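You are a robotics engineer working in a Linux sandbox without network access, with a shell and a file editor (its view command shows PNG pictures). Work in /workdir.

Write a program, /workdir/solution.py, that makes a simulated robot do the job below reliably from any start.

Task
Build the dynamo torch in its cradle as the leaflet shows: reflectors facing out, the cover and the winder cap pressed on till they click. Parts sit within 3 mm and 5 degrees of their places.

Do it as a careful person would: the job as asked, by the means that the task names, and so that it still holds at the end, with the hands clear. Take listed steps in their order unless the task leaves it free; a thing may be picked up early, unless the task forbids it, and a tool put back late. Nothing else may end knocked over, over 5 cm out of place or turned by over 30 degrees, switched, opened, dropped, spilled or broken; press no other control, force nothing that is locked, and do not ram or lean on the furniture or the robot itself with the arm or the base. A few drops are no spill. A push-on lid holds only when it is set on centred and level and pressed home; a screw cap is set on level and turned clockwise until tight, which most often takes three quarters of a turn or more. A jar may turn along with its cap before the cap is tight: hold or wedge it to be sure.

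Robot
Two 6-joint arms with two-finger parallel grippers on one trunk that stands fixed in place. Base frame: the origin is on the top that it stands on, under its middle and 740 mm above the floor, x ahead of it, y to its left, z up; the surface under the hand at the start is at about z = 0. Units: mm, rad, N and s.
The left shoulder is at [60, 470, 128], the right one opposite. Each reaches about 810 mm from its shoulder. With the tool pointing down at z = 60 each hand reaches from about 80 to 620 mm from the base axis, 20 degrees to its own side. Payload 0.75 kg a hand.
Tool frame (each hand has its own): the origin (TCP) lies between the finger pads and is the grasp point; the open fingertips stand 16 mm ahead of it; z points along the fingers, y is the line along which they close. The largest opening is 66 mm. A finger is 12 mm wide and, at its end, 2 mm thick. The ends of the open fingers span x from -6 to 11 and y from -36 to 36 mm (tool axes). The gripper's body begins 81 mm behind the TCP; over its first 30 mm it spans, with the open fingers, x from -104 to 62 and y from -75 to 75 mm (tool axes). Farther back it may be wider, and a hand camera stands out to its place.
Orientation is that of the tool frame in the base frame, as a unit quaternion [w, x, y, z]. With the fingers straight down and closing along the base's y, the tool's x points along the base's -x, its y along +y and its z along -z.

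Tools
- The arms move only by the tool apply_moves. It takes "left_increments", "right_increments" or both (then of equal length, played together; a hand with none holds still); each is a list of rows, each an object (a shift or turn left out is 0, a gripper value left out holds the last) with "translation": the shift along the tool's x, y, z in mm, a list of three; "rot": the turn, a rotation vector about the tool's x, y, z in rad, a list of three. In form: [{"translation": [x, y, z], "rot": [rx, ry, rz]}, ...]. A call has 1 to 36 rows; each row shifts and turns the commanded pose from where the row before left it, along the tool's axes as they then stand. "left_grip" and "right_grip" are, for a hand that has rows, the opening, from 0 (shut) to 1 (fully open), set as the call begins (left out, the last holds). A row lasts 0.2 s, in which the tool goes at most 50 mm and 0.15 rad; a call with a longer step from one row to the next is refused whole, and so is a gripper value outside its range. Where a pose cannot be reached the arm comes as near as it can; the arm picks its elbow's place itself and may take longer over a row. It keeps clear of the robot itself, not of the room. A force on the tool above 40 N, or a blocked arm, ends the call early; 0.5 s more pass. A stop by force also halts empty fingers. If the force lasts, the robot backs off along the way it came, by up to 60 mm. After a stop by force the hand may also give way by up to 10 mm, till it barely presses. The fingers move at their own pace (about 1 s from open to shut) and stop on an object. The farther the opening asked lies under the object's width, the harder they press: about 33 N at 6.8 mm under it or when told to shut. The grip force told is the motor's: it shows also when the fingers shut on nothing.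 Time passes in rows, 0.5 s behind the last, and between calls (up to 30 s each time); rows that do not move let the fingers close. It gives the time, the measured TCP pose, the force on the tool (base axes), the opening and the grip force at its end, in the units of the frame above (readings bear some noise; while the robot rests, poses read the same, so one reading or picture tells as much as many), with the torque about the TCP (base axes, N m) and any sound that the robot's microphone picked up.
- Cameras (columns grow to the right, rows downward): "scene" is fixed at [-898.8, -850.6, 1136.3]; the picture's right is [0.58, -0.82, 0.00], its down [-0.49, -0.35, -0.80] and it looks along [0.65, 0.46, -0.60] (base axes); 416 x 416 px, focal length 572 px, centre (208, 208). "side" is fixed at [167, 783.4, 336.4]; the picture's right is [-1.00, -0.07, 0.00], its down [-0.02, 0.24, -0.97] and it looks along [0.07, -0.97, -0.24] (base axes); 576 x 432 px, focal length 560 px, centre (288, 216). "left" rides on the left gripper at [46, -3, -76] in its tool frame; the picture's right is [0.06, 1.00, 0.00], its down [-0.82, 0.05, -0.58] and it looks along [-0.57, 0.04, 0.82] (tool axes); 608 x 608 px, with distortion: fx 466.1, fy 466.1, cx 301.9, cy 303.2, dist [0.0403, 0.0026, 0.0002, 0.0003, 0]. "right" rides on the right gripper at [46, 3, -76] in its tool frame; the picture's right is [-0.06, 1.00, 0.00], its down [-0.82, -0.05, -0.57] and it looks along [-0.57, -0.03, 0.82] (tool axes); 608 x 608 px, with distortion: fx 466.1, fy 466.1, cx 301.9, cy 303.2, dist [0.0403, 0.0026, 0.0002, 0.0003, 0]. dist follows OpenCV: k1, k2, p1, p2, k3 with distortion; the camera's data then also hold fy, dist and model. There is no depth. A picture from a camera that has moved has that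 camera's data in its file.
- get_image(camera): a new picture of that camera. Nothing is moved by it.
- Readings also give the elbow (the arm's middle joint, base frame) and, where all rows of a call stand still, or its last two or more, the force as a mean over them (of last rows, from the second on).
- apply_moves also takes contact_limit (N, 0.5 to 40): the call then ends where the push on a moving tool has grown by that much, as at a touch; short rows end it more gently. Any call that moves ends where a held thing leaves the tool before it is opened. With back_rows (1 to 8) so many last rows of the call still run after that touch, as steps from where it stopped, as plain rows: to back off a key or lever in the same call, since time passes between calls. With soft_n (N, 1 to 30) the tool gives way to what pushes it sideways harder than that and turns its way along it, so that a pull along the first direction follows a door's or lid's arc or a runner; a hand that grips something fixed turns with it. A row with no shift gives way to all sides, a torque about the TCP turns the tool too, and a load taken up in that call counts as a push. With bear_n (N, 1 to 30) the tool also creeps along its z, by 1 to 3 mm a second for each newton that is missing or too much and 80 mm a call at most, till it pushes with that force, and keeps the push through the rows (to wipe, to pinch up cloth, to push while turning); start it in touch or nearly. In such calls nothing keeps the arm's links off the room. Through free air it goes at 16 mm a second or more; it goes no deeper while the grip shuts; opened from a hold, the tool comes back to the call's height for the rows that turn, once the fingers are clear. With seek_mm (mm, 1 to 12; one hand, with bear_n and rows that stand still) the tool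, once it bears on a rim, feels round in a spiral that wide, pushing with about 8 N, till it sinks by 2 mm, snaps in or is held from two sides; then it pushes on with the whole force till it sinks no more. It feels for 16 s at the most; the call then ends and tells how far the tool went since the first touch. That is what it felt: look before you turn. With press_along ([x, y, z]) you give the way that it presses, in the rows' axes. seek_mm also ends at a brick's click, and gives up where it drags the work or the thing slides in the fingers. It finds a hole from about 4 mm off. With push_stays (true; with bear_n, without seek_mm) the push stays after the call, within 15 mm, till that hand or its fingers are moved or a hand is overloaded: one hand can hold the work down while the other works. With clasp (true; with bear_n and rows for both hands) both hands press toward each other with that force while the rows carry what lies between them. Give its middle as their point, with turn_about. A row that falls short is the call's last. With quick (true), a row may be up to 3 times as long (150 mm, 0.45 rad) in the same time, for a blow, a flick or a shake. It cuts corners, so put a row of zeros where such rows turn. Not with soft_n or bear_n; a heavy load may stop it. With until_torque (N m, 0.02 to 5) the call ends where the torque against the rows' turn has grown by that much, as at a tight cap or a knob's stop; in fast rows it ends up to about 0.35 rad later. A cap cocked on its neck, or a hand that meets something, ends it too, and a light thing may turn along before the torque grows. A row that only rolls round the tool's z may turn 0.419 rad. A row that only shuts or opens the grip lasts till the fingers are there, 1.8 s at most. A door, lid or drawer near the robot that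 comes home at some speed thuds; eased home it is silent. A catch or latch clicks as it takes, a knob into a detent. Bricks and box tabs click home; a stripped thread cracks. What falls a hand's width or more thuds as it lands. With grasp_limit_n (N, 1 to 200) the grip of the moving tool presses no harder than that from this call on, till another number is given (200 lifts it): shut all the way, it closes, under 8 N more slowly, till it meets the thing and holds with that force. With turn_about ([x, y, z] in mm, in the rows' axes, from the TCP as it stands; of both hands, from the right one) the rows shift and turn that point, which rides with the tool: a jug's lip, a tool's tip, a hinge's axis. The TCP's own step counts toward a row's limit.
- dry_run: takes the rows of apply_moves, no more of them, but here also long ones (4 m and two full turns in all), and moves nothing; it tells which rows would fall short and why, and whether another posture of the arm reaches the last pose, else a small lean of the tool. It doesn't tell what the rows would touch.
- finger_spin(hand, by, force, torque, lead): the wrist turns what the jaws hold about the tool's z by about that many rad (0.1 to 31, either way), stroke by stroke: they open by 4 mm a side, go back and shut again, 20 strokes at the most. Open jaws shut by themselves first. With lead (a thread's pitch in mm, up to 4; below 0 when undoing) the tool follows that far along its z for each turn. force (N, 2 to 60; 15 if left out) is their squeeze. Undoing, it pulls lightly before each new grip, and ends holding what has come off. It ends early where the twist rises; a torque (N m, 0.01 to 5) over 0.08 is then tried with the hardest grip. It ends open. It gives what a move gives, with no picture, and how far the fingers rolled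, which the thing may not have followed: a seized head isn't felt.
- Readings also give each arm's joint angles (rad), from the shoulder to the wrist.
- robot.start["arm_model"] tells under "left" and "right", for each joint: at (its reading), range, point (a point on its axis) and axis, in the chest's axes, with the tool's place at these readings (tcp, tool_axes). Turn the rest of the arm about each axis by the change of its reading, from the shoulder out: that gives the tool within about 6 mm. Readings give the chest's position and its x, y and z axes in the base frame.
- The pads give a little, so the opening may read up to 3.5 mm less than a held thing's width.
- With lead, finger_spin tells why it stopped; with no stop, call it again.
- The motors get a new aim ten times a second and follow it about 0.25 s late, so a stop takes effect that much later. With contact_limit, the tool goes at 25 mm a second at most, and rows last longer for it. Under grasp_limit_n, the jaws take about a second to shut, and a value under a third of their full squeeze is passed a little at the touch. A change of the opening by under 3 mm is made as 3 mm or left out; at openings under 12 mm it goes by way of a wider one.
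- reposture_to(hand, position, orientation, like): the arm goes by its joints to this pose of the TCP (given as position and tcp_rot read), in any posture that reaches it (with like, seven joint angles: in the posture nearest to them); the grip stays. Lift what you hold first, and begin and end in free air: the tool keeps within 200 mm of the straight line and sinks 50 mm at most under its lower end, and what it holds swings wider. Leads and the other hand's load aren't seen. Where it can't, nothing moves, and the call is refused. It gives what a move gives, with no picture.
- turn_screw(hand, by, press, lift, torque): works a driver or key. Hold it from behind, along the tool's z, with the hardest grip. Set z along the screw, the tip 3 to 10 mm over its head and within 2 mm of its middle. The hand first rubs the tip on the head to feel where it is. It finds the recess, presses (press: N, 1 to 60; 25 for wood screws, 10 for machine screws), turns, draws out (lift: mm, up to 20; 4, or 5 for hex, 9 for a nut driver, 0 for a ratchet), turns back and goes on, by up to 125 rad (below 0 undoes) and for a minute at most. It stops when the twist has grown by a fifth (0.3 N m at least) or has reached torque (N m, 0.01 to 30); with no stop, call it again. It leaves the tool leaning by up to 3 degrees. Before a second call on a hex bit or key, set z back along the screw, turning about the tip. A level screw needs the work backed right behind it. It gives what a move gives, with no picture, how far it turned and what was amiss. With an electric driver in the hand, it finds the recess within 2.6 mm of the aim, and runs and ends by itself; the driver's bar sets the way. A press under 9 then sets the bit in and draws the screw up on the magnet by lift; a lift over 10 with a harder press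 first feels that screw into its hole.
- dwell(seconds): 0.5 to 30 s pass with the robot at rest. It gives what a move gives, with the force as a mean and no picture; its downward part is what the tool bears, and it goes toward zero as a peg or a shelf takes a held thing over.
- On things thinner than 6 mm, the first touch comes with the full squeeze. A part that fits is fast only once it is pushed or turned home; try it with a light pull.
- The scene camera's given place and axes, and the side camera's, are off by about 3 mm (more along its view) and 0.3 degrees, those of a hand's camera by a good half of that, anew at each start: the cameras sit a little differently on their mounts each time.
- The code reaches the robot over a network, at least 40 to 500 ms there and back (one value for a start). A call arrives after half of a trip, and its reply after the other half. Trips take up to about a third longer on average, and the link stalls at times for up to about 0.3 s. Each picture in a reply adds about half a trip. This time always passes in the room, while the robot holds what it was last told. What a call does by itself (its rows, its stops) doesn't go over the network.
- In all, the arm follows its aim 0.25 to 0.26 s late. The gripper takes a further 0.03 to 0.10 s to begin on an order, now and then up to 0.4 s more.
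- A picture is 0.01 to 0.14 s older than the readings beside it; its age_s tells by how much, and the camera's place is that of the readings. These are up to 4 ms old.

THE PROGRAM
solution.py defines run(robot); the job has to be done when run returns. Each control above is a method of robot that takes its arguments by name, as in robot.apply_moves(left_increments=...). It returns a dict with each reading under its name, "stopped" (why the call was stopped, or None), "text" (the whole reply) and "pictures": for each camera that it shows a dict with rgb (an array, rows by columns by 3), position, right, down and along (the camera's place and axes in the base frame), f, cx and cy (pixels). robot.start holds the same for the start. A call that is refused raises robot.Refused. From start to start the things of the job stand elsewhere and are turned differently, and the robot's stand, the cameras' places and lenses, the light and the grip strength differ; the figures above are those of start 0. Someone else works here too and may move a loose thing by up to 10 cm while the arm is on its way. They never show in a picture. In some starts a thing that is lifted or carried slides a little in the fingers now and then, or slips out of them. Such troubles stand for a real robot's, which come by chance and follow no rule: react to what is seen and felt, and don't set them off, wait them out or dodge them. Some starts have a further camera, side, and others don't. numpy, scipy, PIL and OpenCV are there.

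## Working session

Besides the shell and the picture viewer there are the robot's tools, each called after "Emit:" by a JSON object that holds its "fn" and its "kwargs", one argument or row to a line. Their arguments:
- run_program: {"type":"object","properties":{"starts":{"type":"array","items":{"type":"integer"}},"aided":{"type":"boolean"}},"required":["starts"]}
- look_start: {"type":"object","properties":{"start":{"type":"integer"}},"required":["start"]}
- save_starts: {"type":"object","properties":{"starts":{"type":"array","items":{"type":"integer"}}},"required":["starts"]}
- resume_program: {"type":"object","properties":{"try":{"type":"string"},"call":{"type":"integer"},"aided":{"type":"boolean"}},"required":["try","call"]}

Start 0 reads:
time: 0.0
left_position: [350.7, 34.4, 216.7]
left_tcp_rot: [-0.007, 0.004, 1.0, 0.01]
left_ft_force: [-1.8, 3.4, -1.8]
left_wrist_torque: [-0.08, -0.03, -0.04]
left_opening: 66.0
left_grip_force: 0.1
left_joint angles: [0.983, 0.771, 0.0, 0.405, 0.0, 1.99, 0.974]
left_elbow: [200.1, 260.1, 301.0]
right_position: [352.1, -325.0, 257.1]
right_tcp_rot: [-0.008, 0.0, 1.0, -0.005]
right_ft_force: [-1.0, -1.0, 0.6]
right_wrist_torque: [0.03, -0.01, 0.0]
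right_opening: 66.0
right_grip_force: 0.1
right_joint angles: [0.461, -0.094, 0.0, 1.583, -0.002, 1.672, 0.461]
right_elbow: [88.0, -456.1, 432.1]
chest position: [0.1, -0.1, 128.0]
chest axes: [[1.0, 0.0, 0.0], [0.0, 1.0, 0.0], [0.0, 0.0, 1.0]]
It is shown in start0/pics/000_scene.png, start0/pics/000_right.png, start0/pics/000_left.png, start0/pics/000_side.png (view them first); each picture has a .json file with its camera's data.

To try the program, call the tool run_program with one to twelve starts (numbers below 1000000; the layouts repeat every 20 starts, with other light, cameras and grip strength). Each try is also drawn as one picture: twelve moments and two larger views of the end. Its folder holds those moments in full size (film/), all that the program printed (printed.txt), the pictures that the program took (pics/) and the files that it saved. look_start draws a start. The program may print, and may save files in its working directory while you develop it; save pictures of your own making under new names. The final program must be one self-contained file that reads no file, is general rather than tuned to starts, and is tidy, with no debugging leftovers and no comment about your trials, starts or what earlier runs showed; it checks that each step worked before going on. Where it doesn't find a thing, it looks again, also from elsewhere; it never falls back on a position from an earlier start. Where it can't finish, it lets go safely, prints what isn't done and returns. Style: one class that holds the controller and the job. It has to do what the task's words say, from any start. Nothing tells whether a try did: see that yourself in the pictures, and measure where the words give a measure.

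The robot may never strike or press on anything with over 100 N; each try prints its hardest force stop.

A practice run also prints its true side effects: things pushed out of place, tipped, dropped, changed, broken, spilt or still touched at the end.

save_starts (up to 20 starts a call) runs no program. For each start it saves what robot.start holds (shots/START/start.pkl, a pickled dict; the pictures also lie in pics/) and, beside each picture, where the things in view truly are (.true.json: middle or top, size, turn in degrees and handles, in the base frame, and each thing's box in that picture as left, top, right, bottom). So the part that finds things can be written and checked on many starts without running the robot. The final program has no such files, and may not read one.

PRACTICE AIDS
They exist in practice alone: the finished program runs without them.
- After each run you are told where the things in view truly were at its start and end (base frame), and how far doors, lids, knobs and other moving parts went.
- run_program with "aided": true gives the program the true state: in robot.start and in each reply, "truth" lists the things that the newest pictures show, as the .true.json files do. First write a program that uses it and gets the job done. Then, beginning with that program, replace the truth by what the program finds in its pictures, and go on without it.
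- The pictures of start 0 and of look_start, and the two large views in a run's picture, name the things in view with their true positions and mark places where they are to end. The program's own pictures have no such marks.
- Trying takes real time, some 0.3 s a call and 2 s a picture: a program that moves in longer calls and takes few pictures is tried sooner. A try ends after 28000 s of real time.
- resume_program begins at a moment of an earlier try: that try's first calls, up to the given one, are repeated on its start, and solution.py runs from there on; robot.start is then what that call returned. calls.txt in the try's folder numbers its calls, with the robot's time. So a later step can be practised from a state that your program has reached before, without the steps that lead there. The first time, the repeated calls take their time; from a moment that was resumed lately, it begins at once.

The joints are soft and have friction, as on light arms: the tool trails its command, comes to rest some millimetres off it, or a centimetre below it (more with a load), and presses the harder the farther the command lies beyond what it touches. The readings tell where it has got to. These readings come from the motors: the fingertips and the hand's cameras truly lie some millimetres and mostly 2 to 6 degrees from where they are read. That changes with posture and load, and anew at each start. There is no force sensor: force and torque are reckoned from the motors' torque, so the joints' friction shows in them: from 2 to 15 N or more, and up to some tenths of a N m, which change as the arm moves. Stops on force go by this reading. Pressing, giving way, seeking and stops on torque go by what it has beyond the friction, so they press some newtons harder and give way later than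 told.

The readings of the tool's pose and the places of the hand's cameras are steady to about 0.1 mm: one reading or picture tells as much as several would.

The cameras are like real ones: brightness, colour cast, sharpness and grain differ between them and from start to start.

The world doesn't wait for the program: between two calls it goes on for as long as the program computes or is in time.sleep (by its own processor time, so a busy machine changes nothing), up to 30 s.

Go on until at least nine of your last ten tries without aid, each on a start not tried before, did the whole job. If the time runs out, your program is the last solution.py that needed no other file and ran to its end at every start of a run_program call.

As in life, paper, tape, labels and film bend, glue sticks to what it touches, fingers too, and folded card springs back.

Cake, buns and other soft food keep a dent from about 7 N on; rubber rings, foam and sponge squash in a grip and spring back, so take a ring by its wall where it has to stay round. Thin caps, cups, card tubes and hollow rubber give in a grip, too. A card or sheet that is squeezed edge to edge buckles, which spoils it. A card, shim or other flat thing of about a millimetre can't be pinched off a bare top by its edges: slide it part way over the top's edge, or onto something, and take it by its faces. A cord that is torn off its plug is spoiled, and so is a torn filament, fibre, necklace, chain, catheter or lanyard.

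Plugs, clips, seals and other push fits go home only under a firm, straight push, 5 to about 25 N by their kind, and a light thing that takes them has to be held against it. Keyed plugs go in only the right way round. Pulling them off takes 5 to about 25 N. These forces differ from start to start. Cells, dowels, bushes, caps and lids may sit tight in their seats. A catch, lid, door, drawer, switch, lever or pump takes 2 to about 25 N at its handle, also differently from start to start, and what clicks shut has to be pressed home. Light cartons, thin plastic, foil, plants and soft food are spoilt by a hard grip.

```bash
cd /workdir; ls -laR . | head -50; cat start0/pics/*.json; nproc; free -g; python3 -c "import cv2, numpy, scipy; print(cv2.__version__, numpy.__version__, scipy.__version__)"; python3 --version; pip list 2>/dev/null
```

```text
.:
total 16
drwxr-xr-x  4 agent agent 4096 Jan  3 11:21 .
drwxr-xr-x 22 root  root  4096 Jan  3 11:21 ..
drwxr-xr-x  2 agent agent 4096 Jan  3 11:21 pics
drwxr-xr-x  3 agent agent 4096 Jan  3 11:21 start0

./pics:
total 8
drwxr-xr-x 2 agent agent 4096 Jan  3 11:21 .
drwxr-xr-x 4 agent agent 4096 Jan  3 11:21 ..

./start0:
total 12
drwxr-xr-x 3 agent agent 4096 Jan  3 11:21 .
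drwxr-xr-x 4 agent agent 4096 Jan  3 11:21 ..
drwxr-xr-x 2 agent agent 4096 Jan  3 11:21 pics

./start0/pics:
total 1740
drwxr-xr-x 2 agent agent   4096 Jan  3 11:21 .
drwxr-xr-x 3 agent agent   4096 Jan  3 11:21 ..
-rw-r--r-- 1 agent agent    268 Jan  1  1970 000_left.json
-rw-r--r-- 1 agent agent 582104 Jan  1  1970 000_left.png
-rw-r--r-- 1 agent agent    272 Jan  1  1970 000_right.json
-rw-r--r-- 1 agent agent 470840 Jan  1  1970 000_right.png
-rw-r--r-- 1 agent agent    196 Jan  1  1970 000_scene.json
-rw-r--r-- 1 agent agent 282061 Jan  1  1970 000_scene.png
-rw-r--r-- 1 agent agent    195 Jan  1  1970 000_side.json
-rw-r--r-- 1 agent agent 415124 Jan  1  1970 000_side.png
{"position": [304.5, 29.3, 293.6], "right": [-0.05, 0.9985, 0.0221], "down": [0.8258, 0.0289, 0.5632], "along": [0.5618, 0.0463, -0.826], "f": 466.1, "cx": 301.9, "cy": 303.2, "fy": 466.1, "dist": [0.0403, 0.0026, 0.0002, 0.0003, 0], "model": "radial", "age_s": 0.024}{"position": [306.3, -321.5, 334.5], "right": [0.061, 0.9981, -0.0122], "down": [0.8269, -0.0438, 0.5606], "along": [0.559, -0.0442, -0.828], "f": 466.1, "cx": 301.9, "cy": 303.2, "fy": 466.1, "dist": [0.0403, 0.0026, 0.0002, 0.0003, 0], "model": "radial", "age_s": 0.035}{"position": [-898.8, -850.6, 1136.3], "right": [0.5762, -0.8173, 0.0], "down": [-0.4936, -0.348, -0.797], "along": [0.6514, 0.4593, -0.6039], "f": 571.5, "cx": 208.0, "cy": 208.0, "age_s": 0.056}{"position": [167.0, 783.4, 336.4], "right": [-0.9972, -0.0747, 0.0], "down": [-0.0181, 0.2413, -0.9703], "along": [0.0725, -0.9676, -0.242], "f": 559.5, "cx": 288.0, "cy": 216.0, "age_s": 0.088}2
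               total        used        free      shared  buff/cache   available
Mem:               3           0           3           0           0           3
Swap:              0           0           0
4.12.0 2.3.5 1.16.1
Python 3.13.15
```

View /workdir/start0/pics/000_scene.png

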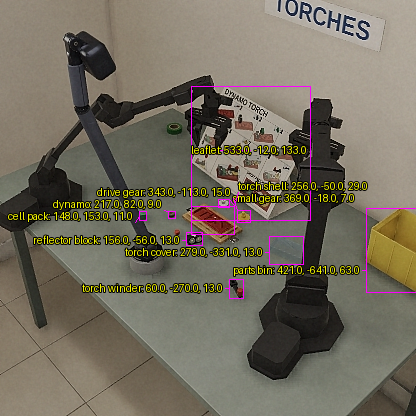

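View /workdir/start0/pics/000_right.png

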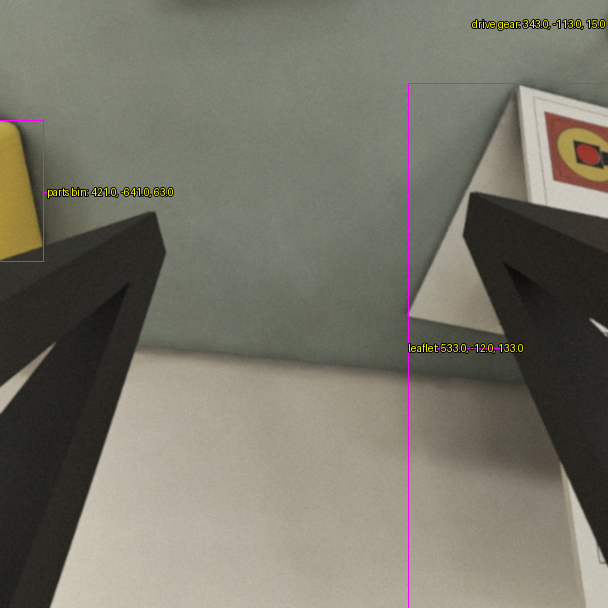

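View /workdir/start0/pics/000_left.png

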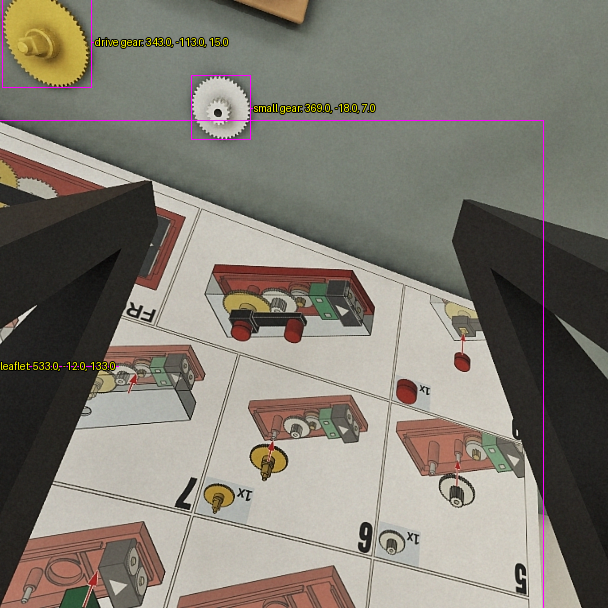

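View /workdir/start0/pics/000_side.png

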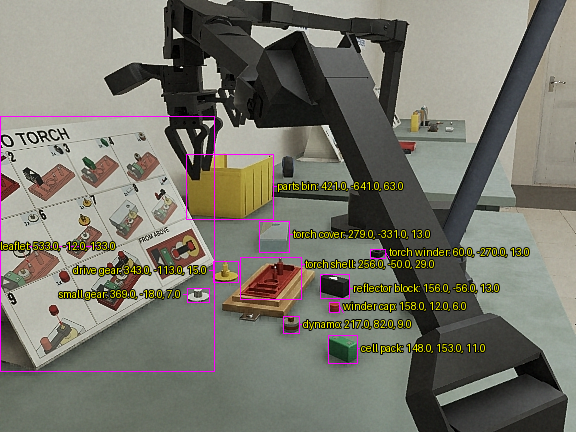

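Emit:
{"fn": "save_starts", "kwargs": {
  "starts": [0,1,2,3,4,5,6,7,8,9,10,11,12,13,14,15,16,17,18,19]
}}

```text
shots/0: start.pkl, pics/000_scene.true.json, pics/000_right.true.json, pics/000_left.true.json, pics/000_side.true.json
shots/1: start.pkl, pics/000_scene.true.json, pics/000_right.true.json, pics/000_left.true.json, pics/000_side.true.json
shots/2: start.pkl, pics/000_scene.true.json, pics/000_right.true.json, pics/000_left.true.json, pics/000_side.true.json
shots/3: start.pkl, pics/000_scene.true.json, pics/000_right.true.json, pics/000_left.true.json, pics/000_side.true.json
shots/4: start.pkl, pics/000_scene.true.json, pics/000_right.true.json, pics/000_left.true.json, pics/000_side.true.json
shots/5: start.pkl, pics/000_scene.true.json, pics/000_right.true.json, pics/000_left.true.json, pics/000_side.true.json
shots/6: start.pkl, pics/000_scene.true.json, pics/000_right.true.json, pics/000_left.true.json, pics/000_side.true.json
shots/7: start.pkl, pics/000_scene.true.json, pics/000_right.true.json, pics/000_left.true.json, pics/000_side.true.json
shots/8: start.pkl, pics/000_scene.true.json, pics/000_right.true.json, pics/000_left.true.json, pics/000_side.true.json
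shots/9: start.pkl, pics/000_scene.true.json, pics/000_right.true.json, pics/000_left.true.json, pics/000_side.true.json
shots/10: start.pkl, pics/000_scene.true.json, pics/000_right.true.json, pics/000_left.true.json, pics/000_side.true.json
shots/11: start.pkl, pics/000_scene.true.json, pics/000_right.true.json, pics/000_left.true.json, pics/000_side.true.json
shots/12: start.pkl, pics/000_scene.true.json, pics/000_right.true.json, pics/000_left.true.json, pics/000_side.true.json
shots/13: start.pkl, pics/000_scene.true.json, pics/000_right.true.json, pics/000_left.true.json, pics/000_side.true.json
shots/14: start.pkl, pics/000_scene.true.json, pics/000_right.true.json, pics/000_left.true.json, pics/000_side.true.json
shots/15: start.pkl, pics/000_scene.true.json, pics/000_right.true.json, pics/000_left.true.json, pics/000_side.true.json
shots/16: start.pkl, pics/000_scene.true.json, pics/000_right.true.json, pics/000_left.true.json, pics/000_side.true.json
shots/17: start.pkl, pics/000_scene.true.json, pics/000_right.true.json, pics/000_left.true.json, pics/000_side.true.json
shots/18: start.pkl, pics/000_scene.true.json, pics/000_right.true.json, pics/000_left.true.json, pics/000_side.true.json
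shots/19: start.pkl, pics/000_scene.true.json, pics/000_right.true.json, pics/000_left.true.json, pics/000_side.true.json
```

```bash
cd /workdir; ls shots/0 shots/0/pics; for f in shots/0/pics/*.true.json; do echo $f; cat $f; echo; done; python3 -c "
import pickle
d=pickle.load(open('shots/0/start.pkl','rb'))
for k,v in d.items():
    if k=='pictures':
        for c,p in v.items():
            print(c,{a:(b if a!='rgb' else b.shape) for a,b in p.items()})
    else: print(k,repr(v))
"
```

```text
shots/0:
pics
start.pkl

shots/0/pics:
000_left.json
000_left.png
000_left.true.json
000_right.json
000_right.png
000_right.true.json
000_scene.json
000_scene.png
000_scene.true.json
000_side.json
000_side.png
000_side.true.json
shots/0/pics/000_left.true.json
{"time_s": 0.0, "things": [{"name": "reflector block", "centre": [156.0, -56.0, 13.0], "size": [21.0, 44.0, 26.0], "yaw": 57.0, "tilt": 0, "foot_top_z": [0.0, 26.0]}, {"name": "cell pack", "centre": [148.0, 153.0, 11.0], "size": [17.0, 34.0, 22.0], "yaw": -131.0, "tilt": 0, "foot_top_z": [0.0, 22.0]}, {"name": "dynamo", "centre": [217.0, 82.0, 9.0], "size": [22.0, 22.0, 18.0], "yaw": -51.0, "tilt": 0, "foot_top_z": [0.0, 19.0]}, {"name": "small gear", "centre": [369.0, -18.0, 7.0], "size": [33.0, 33.0, 14.0], "yaw": -53.0, "tilt": 0, "foot_top_z": [0.0, 14.0], "box": [191, 75, 250, 139]}, {"name": "drive gear", "centre": [343.0, -113.0, 15.0], "size": [42.0, 42.0, 30.0], "yaw": -167.0, "tilt": 0, "foot_top_z": [0.0, 30.0], "box": [2, -7, 91, 87]}, {"name": "torch winder", "centre": [60.0, -270.0, 13.0], "size": [66.0, 19.0, 26.0], "yaw": 55.0, "tilt": 0, "foot_top_z": [0.0, 26.0]}, {"name": "torch cover", "centre": [279.0, -331.0, 13.0], "size": [140.0, 56.0, 27.0], "yaw": -87.0, "tilt": 0, "foot_top_z": [0.0, 27.0]}, {"name":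 "winder cap", "centre": [158.0, 12.0, 6.0], "size": [16.0, 16.0, 11.0], "yaw": 164.0, "tilt": 0, "foot_top_z": [0.0, 11.0]}, {"name": "leaflet", "centre": [533.0, -12.0, 133.0], "size": [420.0, 193.0, 265.0], "yaw": -108.0, "tilt": 0, "foot_top_z": [0.0, 265.0], "box": [-10, 120, 543, 615]}, {"name": "torch shell", "centre": [256.0, -50.0, 29.0], "size": [140.0, 56.0, 34.0], "yaw": -103.0, "tilt": 0, "foot_top_z": [12.0, 46.0]}, {"name": "parts bin", "centre": [421.0, -641.0, 63.0], "size": [150.0, 235.0, 125.0], "yaw": -13.0, "tilt": 0, "foot_top_z": [0.0, 125.0], "handles": [[396.0, -753.0, 65.0]]}]}
shots/0/pics/000_right.true.json
{"time_s": 0.0, "things": [{"name": "reflector block", "centre": [156.0, -56.0, 13.0], "size": [21.0, 44.0, 26.0], "yaw": 57.0, "tilt": 0, "foot_top_z": [0.0, 26.0]}, {"name": "cell pack", "centre": [148.0, 153.0, 11.0], "size": [17.0, 34.0, 22.0], "yaw": -131.0, "tilt": 0, "foot_top_z": [0.0, 22.0]}, {"name": "dynamo", "centre": [217.0, 82.0, 9.0], "size": [22.0, 22.0, 18.0], "yaw": -51.0, "tilt": 0, "foot_top_z": [0.0, 19.0]}, {"name": "small gear", "centre": [369.0, -18.0, 7.0], "size": [33.0, 33.0, 14.0], "yaw": -53.0, "tilt": 0, "foot_top_z": [0.0, 14.0]}, {"name": "drive gear", "centre": [343.0, -113.0, 15.0], "size": [42.0, 42.0, 30.0], "yaw": -167.0, "tilt": 0, "foot_top_z": [0.0, 30.0], "box": [608, 7, 614, 40]}, {"name": "torch winder", "centre": [60.0, -270.0, 13.0], "size": [66.0, 19.0, 26.0], "yaw": 55.0, "tilt": 0, "foot_top_z": [0.0, 26.0]}, {"name": "torch cover", "centre": [279.0, -331.0, 13.0], "size": [140.0, 56.0, 27.0], "yaw": -87.0, "tilt": 0, "foot_top_z": [0.0, 27.0]}, {"name": "winder cap", "centre": [158.0, 12.0, 6.0], "size": [16.0, 16.0, 11.0], "yaw": 164.0, "tilt": 0, "foot_top_z": [0.0, 11.0]}, {"name": "leaflet",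 "centre": [533.0, -12.0, 133.0], "size": [420.0, 193.0, 265.0], "yaw": -108.0, "tilt": 0, "foot_top_z": [0.0, 265.0], "box": [408, 83, 614, 616]}, {"name": "torch shell", "centre": [256.0, -50.0, 29.0], "size": [140.0, 56.0, 34.0], "yaw": -103.0, "tilt": 0, "foot_top_z": [12.0, 46.0]}, {"name": "parts bin", "centre": [421.0, -641.0, 63.0], "size": [150.0, 235.0, 125.0], "yaw": -13.0, "tilt": 0, "foot_top_z": [0.0, 125.0], "handles": [[396.0, -753.0, 65.0]], "box": [-6, 120, 43, 261]}]}
shots/0/pics/000_scene.true.json
{"time_s": 0.0, "things": [{"name": "reflector block", "centre": [156.0, -56.0, 13.0], "size": [21.0, 44.0, 26.0], "yaw": 57.0, "tilt": 0, "foot_top_z": [0.0, 26.0], "box": [186, 232, 202, 245]}, {"name": "cell pack", "centre": [148.0, 153.0, 11.0], "size": [17.0, 34.0, 22.0], "yaw": -131.0, "tilt": 0, "foot_top_z": [0.0, 22.0], "box": [139, 211, 146, 220]}, {"name": "dynamo", "centre": [217.0, 82.0, 9.0], "size": [22.0, 22.0, 18.0], "yaw": -51.0, "tilt": 0, "foot_top_z": [0.0, 19.0], "box": [168, 211, 175, 218]}, {"name": "small gear", "centre": [369.0, -18.0, 7.0], "size": [33.0, 33.0, 14.0], "yaw": -53.0, "tilt": 0, "foot_top_z": [0.0, 14.0], "box": [218, 199, 229, 207]}, {"name": "drive gear", "centre": [343.0, -113.0, 15.0], "size": [42.0, 42.0, 30.0], "yaw": -167.0, "tilt": 0, "foot_top_z": [0.0, 30.0], "box": [237, 210, 250, 222]}, {"name": "torch winder", "centre": [60.0, -270.0, 13.0], "size": [66.0, 19.0, 26.0], "yaw": 55.0, "tilt": 0, "foot_top_z": [0.0, 26.0], "box": [229, 279, 243, 298]}, {"name": "torch cover", "centre": [279.0, -331.0, 13.0], "size": [140.0, 56.0, 27.0], "yaw": -87.0, "tilt": 0, "foot_top_z": [0.0, 27.0], "box": [269, 236, 303, 264]}, {"name": "winder cap", "centre": [158.0, 12.0, 6.0], "size": [16.0, 16.0, 11.0], "yaw": 164.0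, "tilt": 0, "foot_top_z": [0.0, 11.0]}, {"name": "leaflet", "centre": [533.0, -12.0, 133.0], "size": [420.0, 193.0, 265.0], "yaw": -108.0, "tilt": 0, "foot_top_z": [0.0, 265.0], "box": [191, 86, 310, 220]}, {"name": "torch shell", "centre": [256.0, -50.0, 29.0], "size": [140.0, 56.0, 34.0], "yaw": -103.0, "tilt": 0, "foot_top_z": [12.0, 46.0], "box": [191, 206, 234, 234]}, {"name": "parts bin", "centre": [421.0, -641.0, 63.0], "size": [150.0, 235.0, 125.0], "yaw": -13.0, "tilt": 0, "foot_top_z": [0.0, 125.0], "handles": [[396.0, -753.0, 65.0]], "box": [366, 208, 416, 292]}]}
shots/0/pics/000_side.true.json
{"time_s": 0.0, "things": [{"name": "reflector block", "centre": [156.0, -56.0, 13.0], "size": [21.0, 44.0, 26.0], "yaw": 57.0, "tilt": 0, "foot_top_z": [0.0, 26.0], "box": [320, 274, 349, 298]}, {"name": "cell pack", "centre": [148.0, 153.0, 11.0], "size": [17.0, 34.0, 22.0], "yaw": -131.0, "tilt": 0, "foot_top_z": [0.0, 22.0], "box": [328, 335, 357, 363]}, {"name": "dynamo", "centre": [217.0, 82.0, 9.0], "size": [22.0, 22.0, 18.0], "yaw": -51.0, "tilt": 0, "foot_top_z": [0.0, 19.0], "box": [283, 316, 299, 333]}, {"name": "small gear", "centre": [369.0, -18.0, 7.0], "size": [33.0, 33.0, 14.0], "yaw": -53.0, "tilt": 0, "foot_top_z": [0.0, 14.0], "box": [187, 288, 209, 302]}, {"name": "drive gear", "centre": [343.0, -113.0, 15.0], "size": [42.0, 42.0, 30.0], "yaw": -167.0, "tilt": 0, "foot_top_z": [0.0, 30.0], "box": [213, 261, 238, 282]}, {"name": "torch winder", "centre": [60.0, -270.0, 13.0], "size": [66.0, 19.0, 26.0], "yaw": 55.0, "tilt": 0, "foot_top_z": [0.0, 26.0], "box": [370, 249, 385, 258]}, {"name": "torch cover", "centre": [279.0, -331.0, 13.0], "size": [140.0, 56.0, 27.0], "yaw": -87.0, "tilt": 0, "foot_top_z": [0.0, 27.0], "box": [259, 221, 289, 252]}, {"name":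 "winder cap", "centre": [158.0, 12.0, 6.0], "size": [16.0, 16.0, 11.0], "yaw": 164.0, "tilt": 0, "foot_top_z": [0.0, 11.0], "box": [329, 302, 339, 312]}, {"name": "leaflet", "centre": [533.0, -12.0, 133.0], "size": [420.0, 193.0, 265.0], "yaw": -108.0, "tilt": 0, "foot_top_z": [0.0, 265.0], "box": [0, 116, 214, 371]}, {"name": "torch shell", "centre": [256.0, -50.0, 29.0], "size": [140.0, 56.0, 34.0], "yaw": -103.0, "tilt": 0, "foot_top_z": [12.0, 46.0], "box": [240, 257, 301, 299]}, {"name": "parts bin", "centre": [421.0, -641.0, 63.0], "size": [150.0, 235.0, 125.0], "yaw": -13.0, "tilt": 0, "foot_top_z": [0.0, 125.0], "handles": [[396.0, -753.0, 65.0]], "box": [186, 154, 273, 219]}]}
stopped None
text 'time: 0.0\nleft_position: [350.7, 34.4, 216.7]\nleft_tcp_rot: [-0.007, 0.004, 1.0, 0.01]\nleft_ft_force: [-1.8, 3.4, -1.8]\nleft_wrist_torque: [-0.08, -0.03, -0.04]\nleft_opening: 66.0\nleft_grip_force: 0.1\nleft_joint angles: [0.983, 0.771, 0.0, 0.405, 0.0, 1.99, 0.974]\nleft_elbow: [200.1, 260.1, 301.0]\nright_position: [352.1, -325.0, 257.1]\nright_tcp_rot: [-0.008, 0.0, 1.0, -0.005]\nright_ft_force: [-1.0, -1.0, 0.6]\nright_wrist_torque: [0.03, -0.01, 0.0]\nright_opening: 66.0\nright_grip_force: 0.1\nright_joint angles: [0.461, -0.094, 0.0, 1.583, -0.002, 1.672, 0.461]\nright_elbow: [88.0, -456.1, 432.1]\nchest position: [0.1, -0.1, 128.0]\nchest axes: [[1.0, 0.0, 0.0], [0.0, 1.0, 0.0], [0.0, 0.0, 1.0]]'
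time 0.0
left_position [350.7, 34.4, 216.7]
left_tcp_rot [-0.007, 0.004, 1.0, 0.01]
left_ft_force [-1.8, 3.4, -1.8]
left_wrist_torque [-0.08, -0.03, -0.04]
left_opening 66.0
left_grip_force 0.1
left_joint angles [0.983, 0.771, 0.0, 0.405, 0.0, 1.99, 0.974]
left_elbow [200.1, 260.1, 301.0]
right_position [352.1, -325.0, 257.1]
right_tcp_rot [-0.008, 0.0, 1.0, -0.005]
right_ft_force [-1.0, -1.0, 0.6]
right_wrist_torque [0.03, -0.01, 0.0]
right_opening 66.0
right_grip_force 0.1
right_joint angles [0.461, -0.094, 0.0, 1.583, -0.002, 1.672, 0.461]
right_elbow [88.0, -456.1, 432.1]
chest position [0.1, -0.1, 128.0]
chest axes [[1.0, 0.0, 0.0], [0.0, 1.0, 0.0], [0.0, 0.0, 1.0]]
scene {'position': array([-898.8, -850.6, 1136.3]), 'right': array([ 0.5762, -0.8173,  0.    ]), 'down': array([-0.4936, -0.348 , -0.797 ]), 'along': array([ 0.6514,  0.4593, -0.6039]), 'f': 571.5, 'cx': 208.0, 'cy': 208.0, 'age_s': 0.056, 'rgb': (416, 416, 3)}
right {'position': array([ 306.3, -321.5,  334.5]), 'right': array([ 0.061 ,  0.9981, -0.0122]), 'down': array([ 0.8269, -0.0438,  0.5606]), 'along': array([ 0.559 , -0.0442, -0.828 ]), 'f': 466.1, 'cx': 301.9, 'cy': 303.2, 'fy': 466.1, 'dist': array([0.0403, 0.0026, 0.0002, 0.0003, 0.    ]), 'model': 'radial', 'age_s': 0.035, 'rgb': (608, 608, 3)}
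left {'position': array([304.5,  29.3, 293.6]), 'right': array([-0.05  ,  0.9985,  0.0221]), 'down': array([0.8258, 0.0289, 0.5632]), 'along': array([ 0.5618,  0.0463, -0.826 ]), 'f': 466.1, 'cx': 301.9, 'cy': 303.2, 'fy': 466.1, 'dist': array([0.0403, 0.0026, 0.0002, 0.0003, 0.    ]), 'model': 'radial', 'age_s': 0.024, 'rgb': (608, 608, 3)}
side {'position': array([167. , 783.4, 336.4]), 'right': array([-0.9972, -0.0747,  0.    ]), 'down': array([-0.0181,  0.2413, -0.9703]), 'along': array([ 0.0725, -0.9676, -0.242 ]), 'f': 559.5, 'cx': 288.0, 'cy': 216.0, 'age_s': 0.088, 'rgb': (432, 576, 3)}
arm_model {'left': {'at': [0.98245, 0.77231, 0.0, 0.40527, -0.00017, 1.9902, 0.97337], 'range': [[-3.05433, 3.05433], [-1.81514, 1.22173], [0.0, 0.0], [0.03491, 3.10669], [-3.05433, 3.05433], [-1.8326, 2.19911], [-3.05433, 3.05433]], 'point': [[60.0, 470.0, -48.0], [60.0, 470.0, 0.0], [60.0, 470.0, 0.0], [199.9, 260.4, 173.4], [302.4, 106.7, 250.0], [353.7, 29.9, 288.3], [352.1, 32.2, 183.6]], 'axis': [[0.0, 0.0, -1.0], [0.8318, 0.555, 0.0], [0.0, 0.0, 0.0], [0.8318, 0.555, 0.0], [-0.5127, 0.7683, -0.3832], [0.8318, 0.5551, 0.0001], [0.0145, -0.0219, 0.9997]], 'slides': [False, False, False, False, False, False, False], 'tcp': [350.8, 34.3, 88.7], 'tool_axes': [[-0.9999, 0.0081, 0.0139], [0.0084, 0.9997, 0.0218], [-0.0137, 0.0219, -0.9997]]}, 'right': {'at': [0.46147, -0.09425, 0.0, 1.58319, -0.0014, 1.67272, 0.46042], 'range': [[-3.05433, 3.05433], [-1.81514, 1.22173], [0.0, 0.0], [0.03491, 3.10669], [-3.05433, 3.05433], [-1.8326, 2.19911], [-3.05433, 3.05433]], 'point': [[60.0, -470.0, -48.0], [60.0, -470.0, 0.0], [60.0, -470.0, 0.0], [87.8, -456.2, 304.3], [266.3, -367.4, 320.7], [355.5, -323.0, 328.9], [353.7, -324.1, 224.1]], 'axis': [[0.0, 0.0, 1.0], [-0.4453, 0.8954, 0.0],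 [0.0, 0.0, 0.0], [-0.4453, 0.8954, 0.0], [0.8924, 0.4438, 0.0818], [-0.4451, 0.8955, -0.0015], [-0.0172, -0.0102, -0.9998]], 'slides': [False, False, False, False, False, False, False], 'tcp': [352.2, -325.1, 129.1], 'tool_axes': [[-0.9999, 0.0, 0.0164], [-0.0001, 0.9999, -0.0102], [-0.0164, -0.0102, -0.9998]]}}
```

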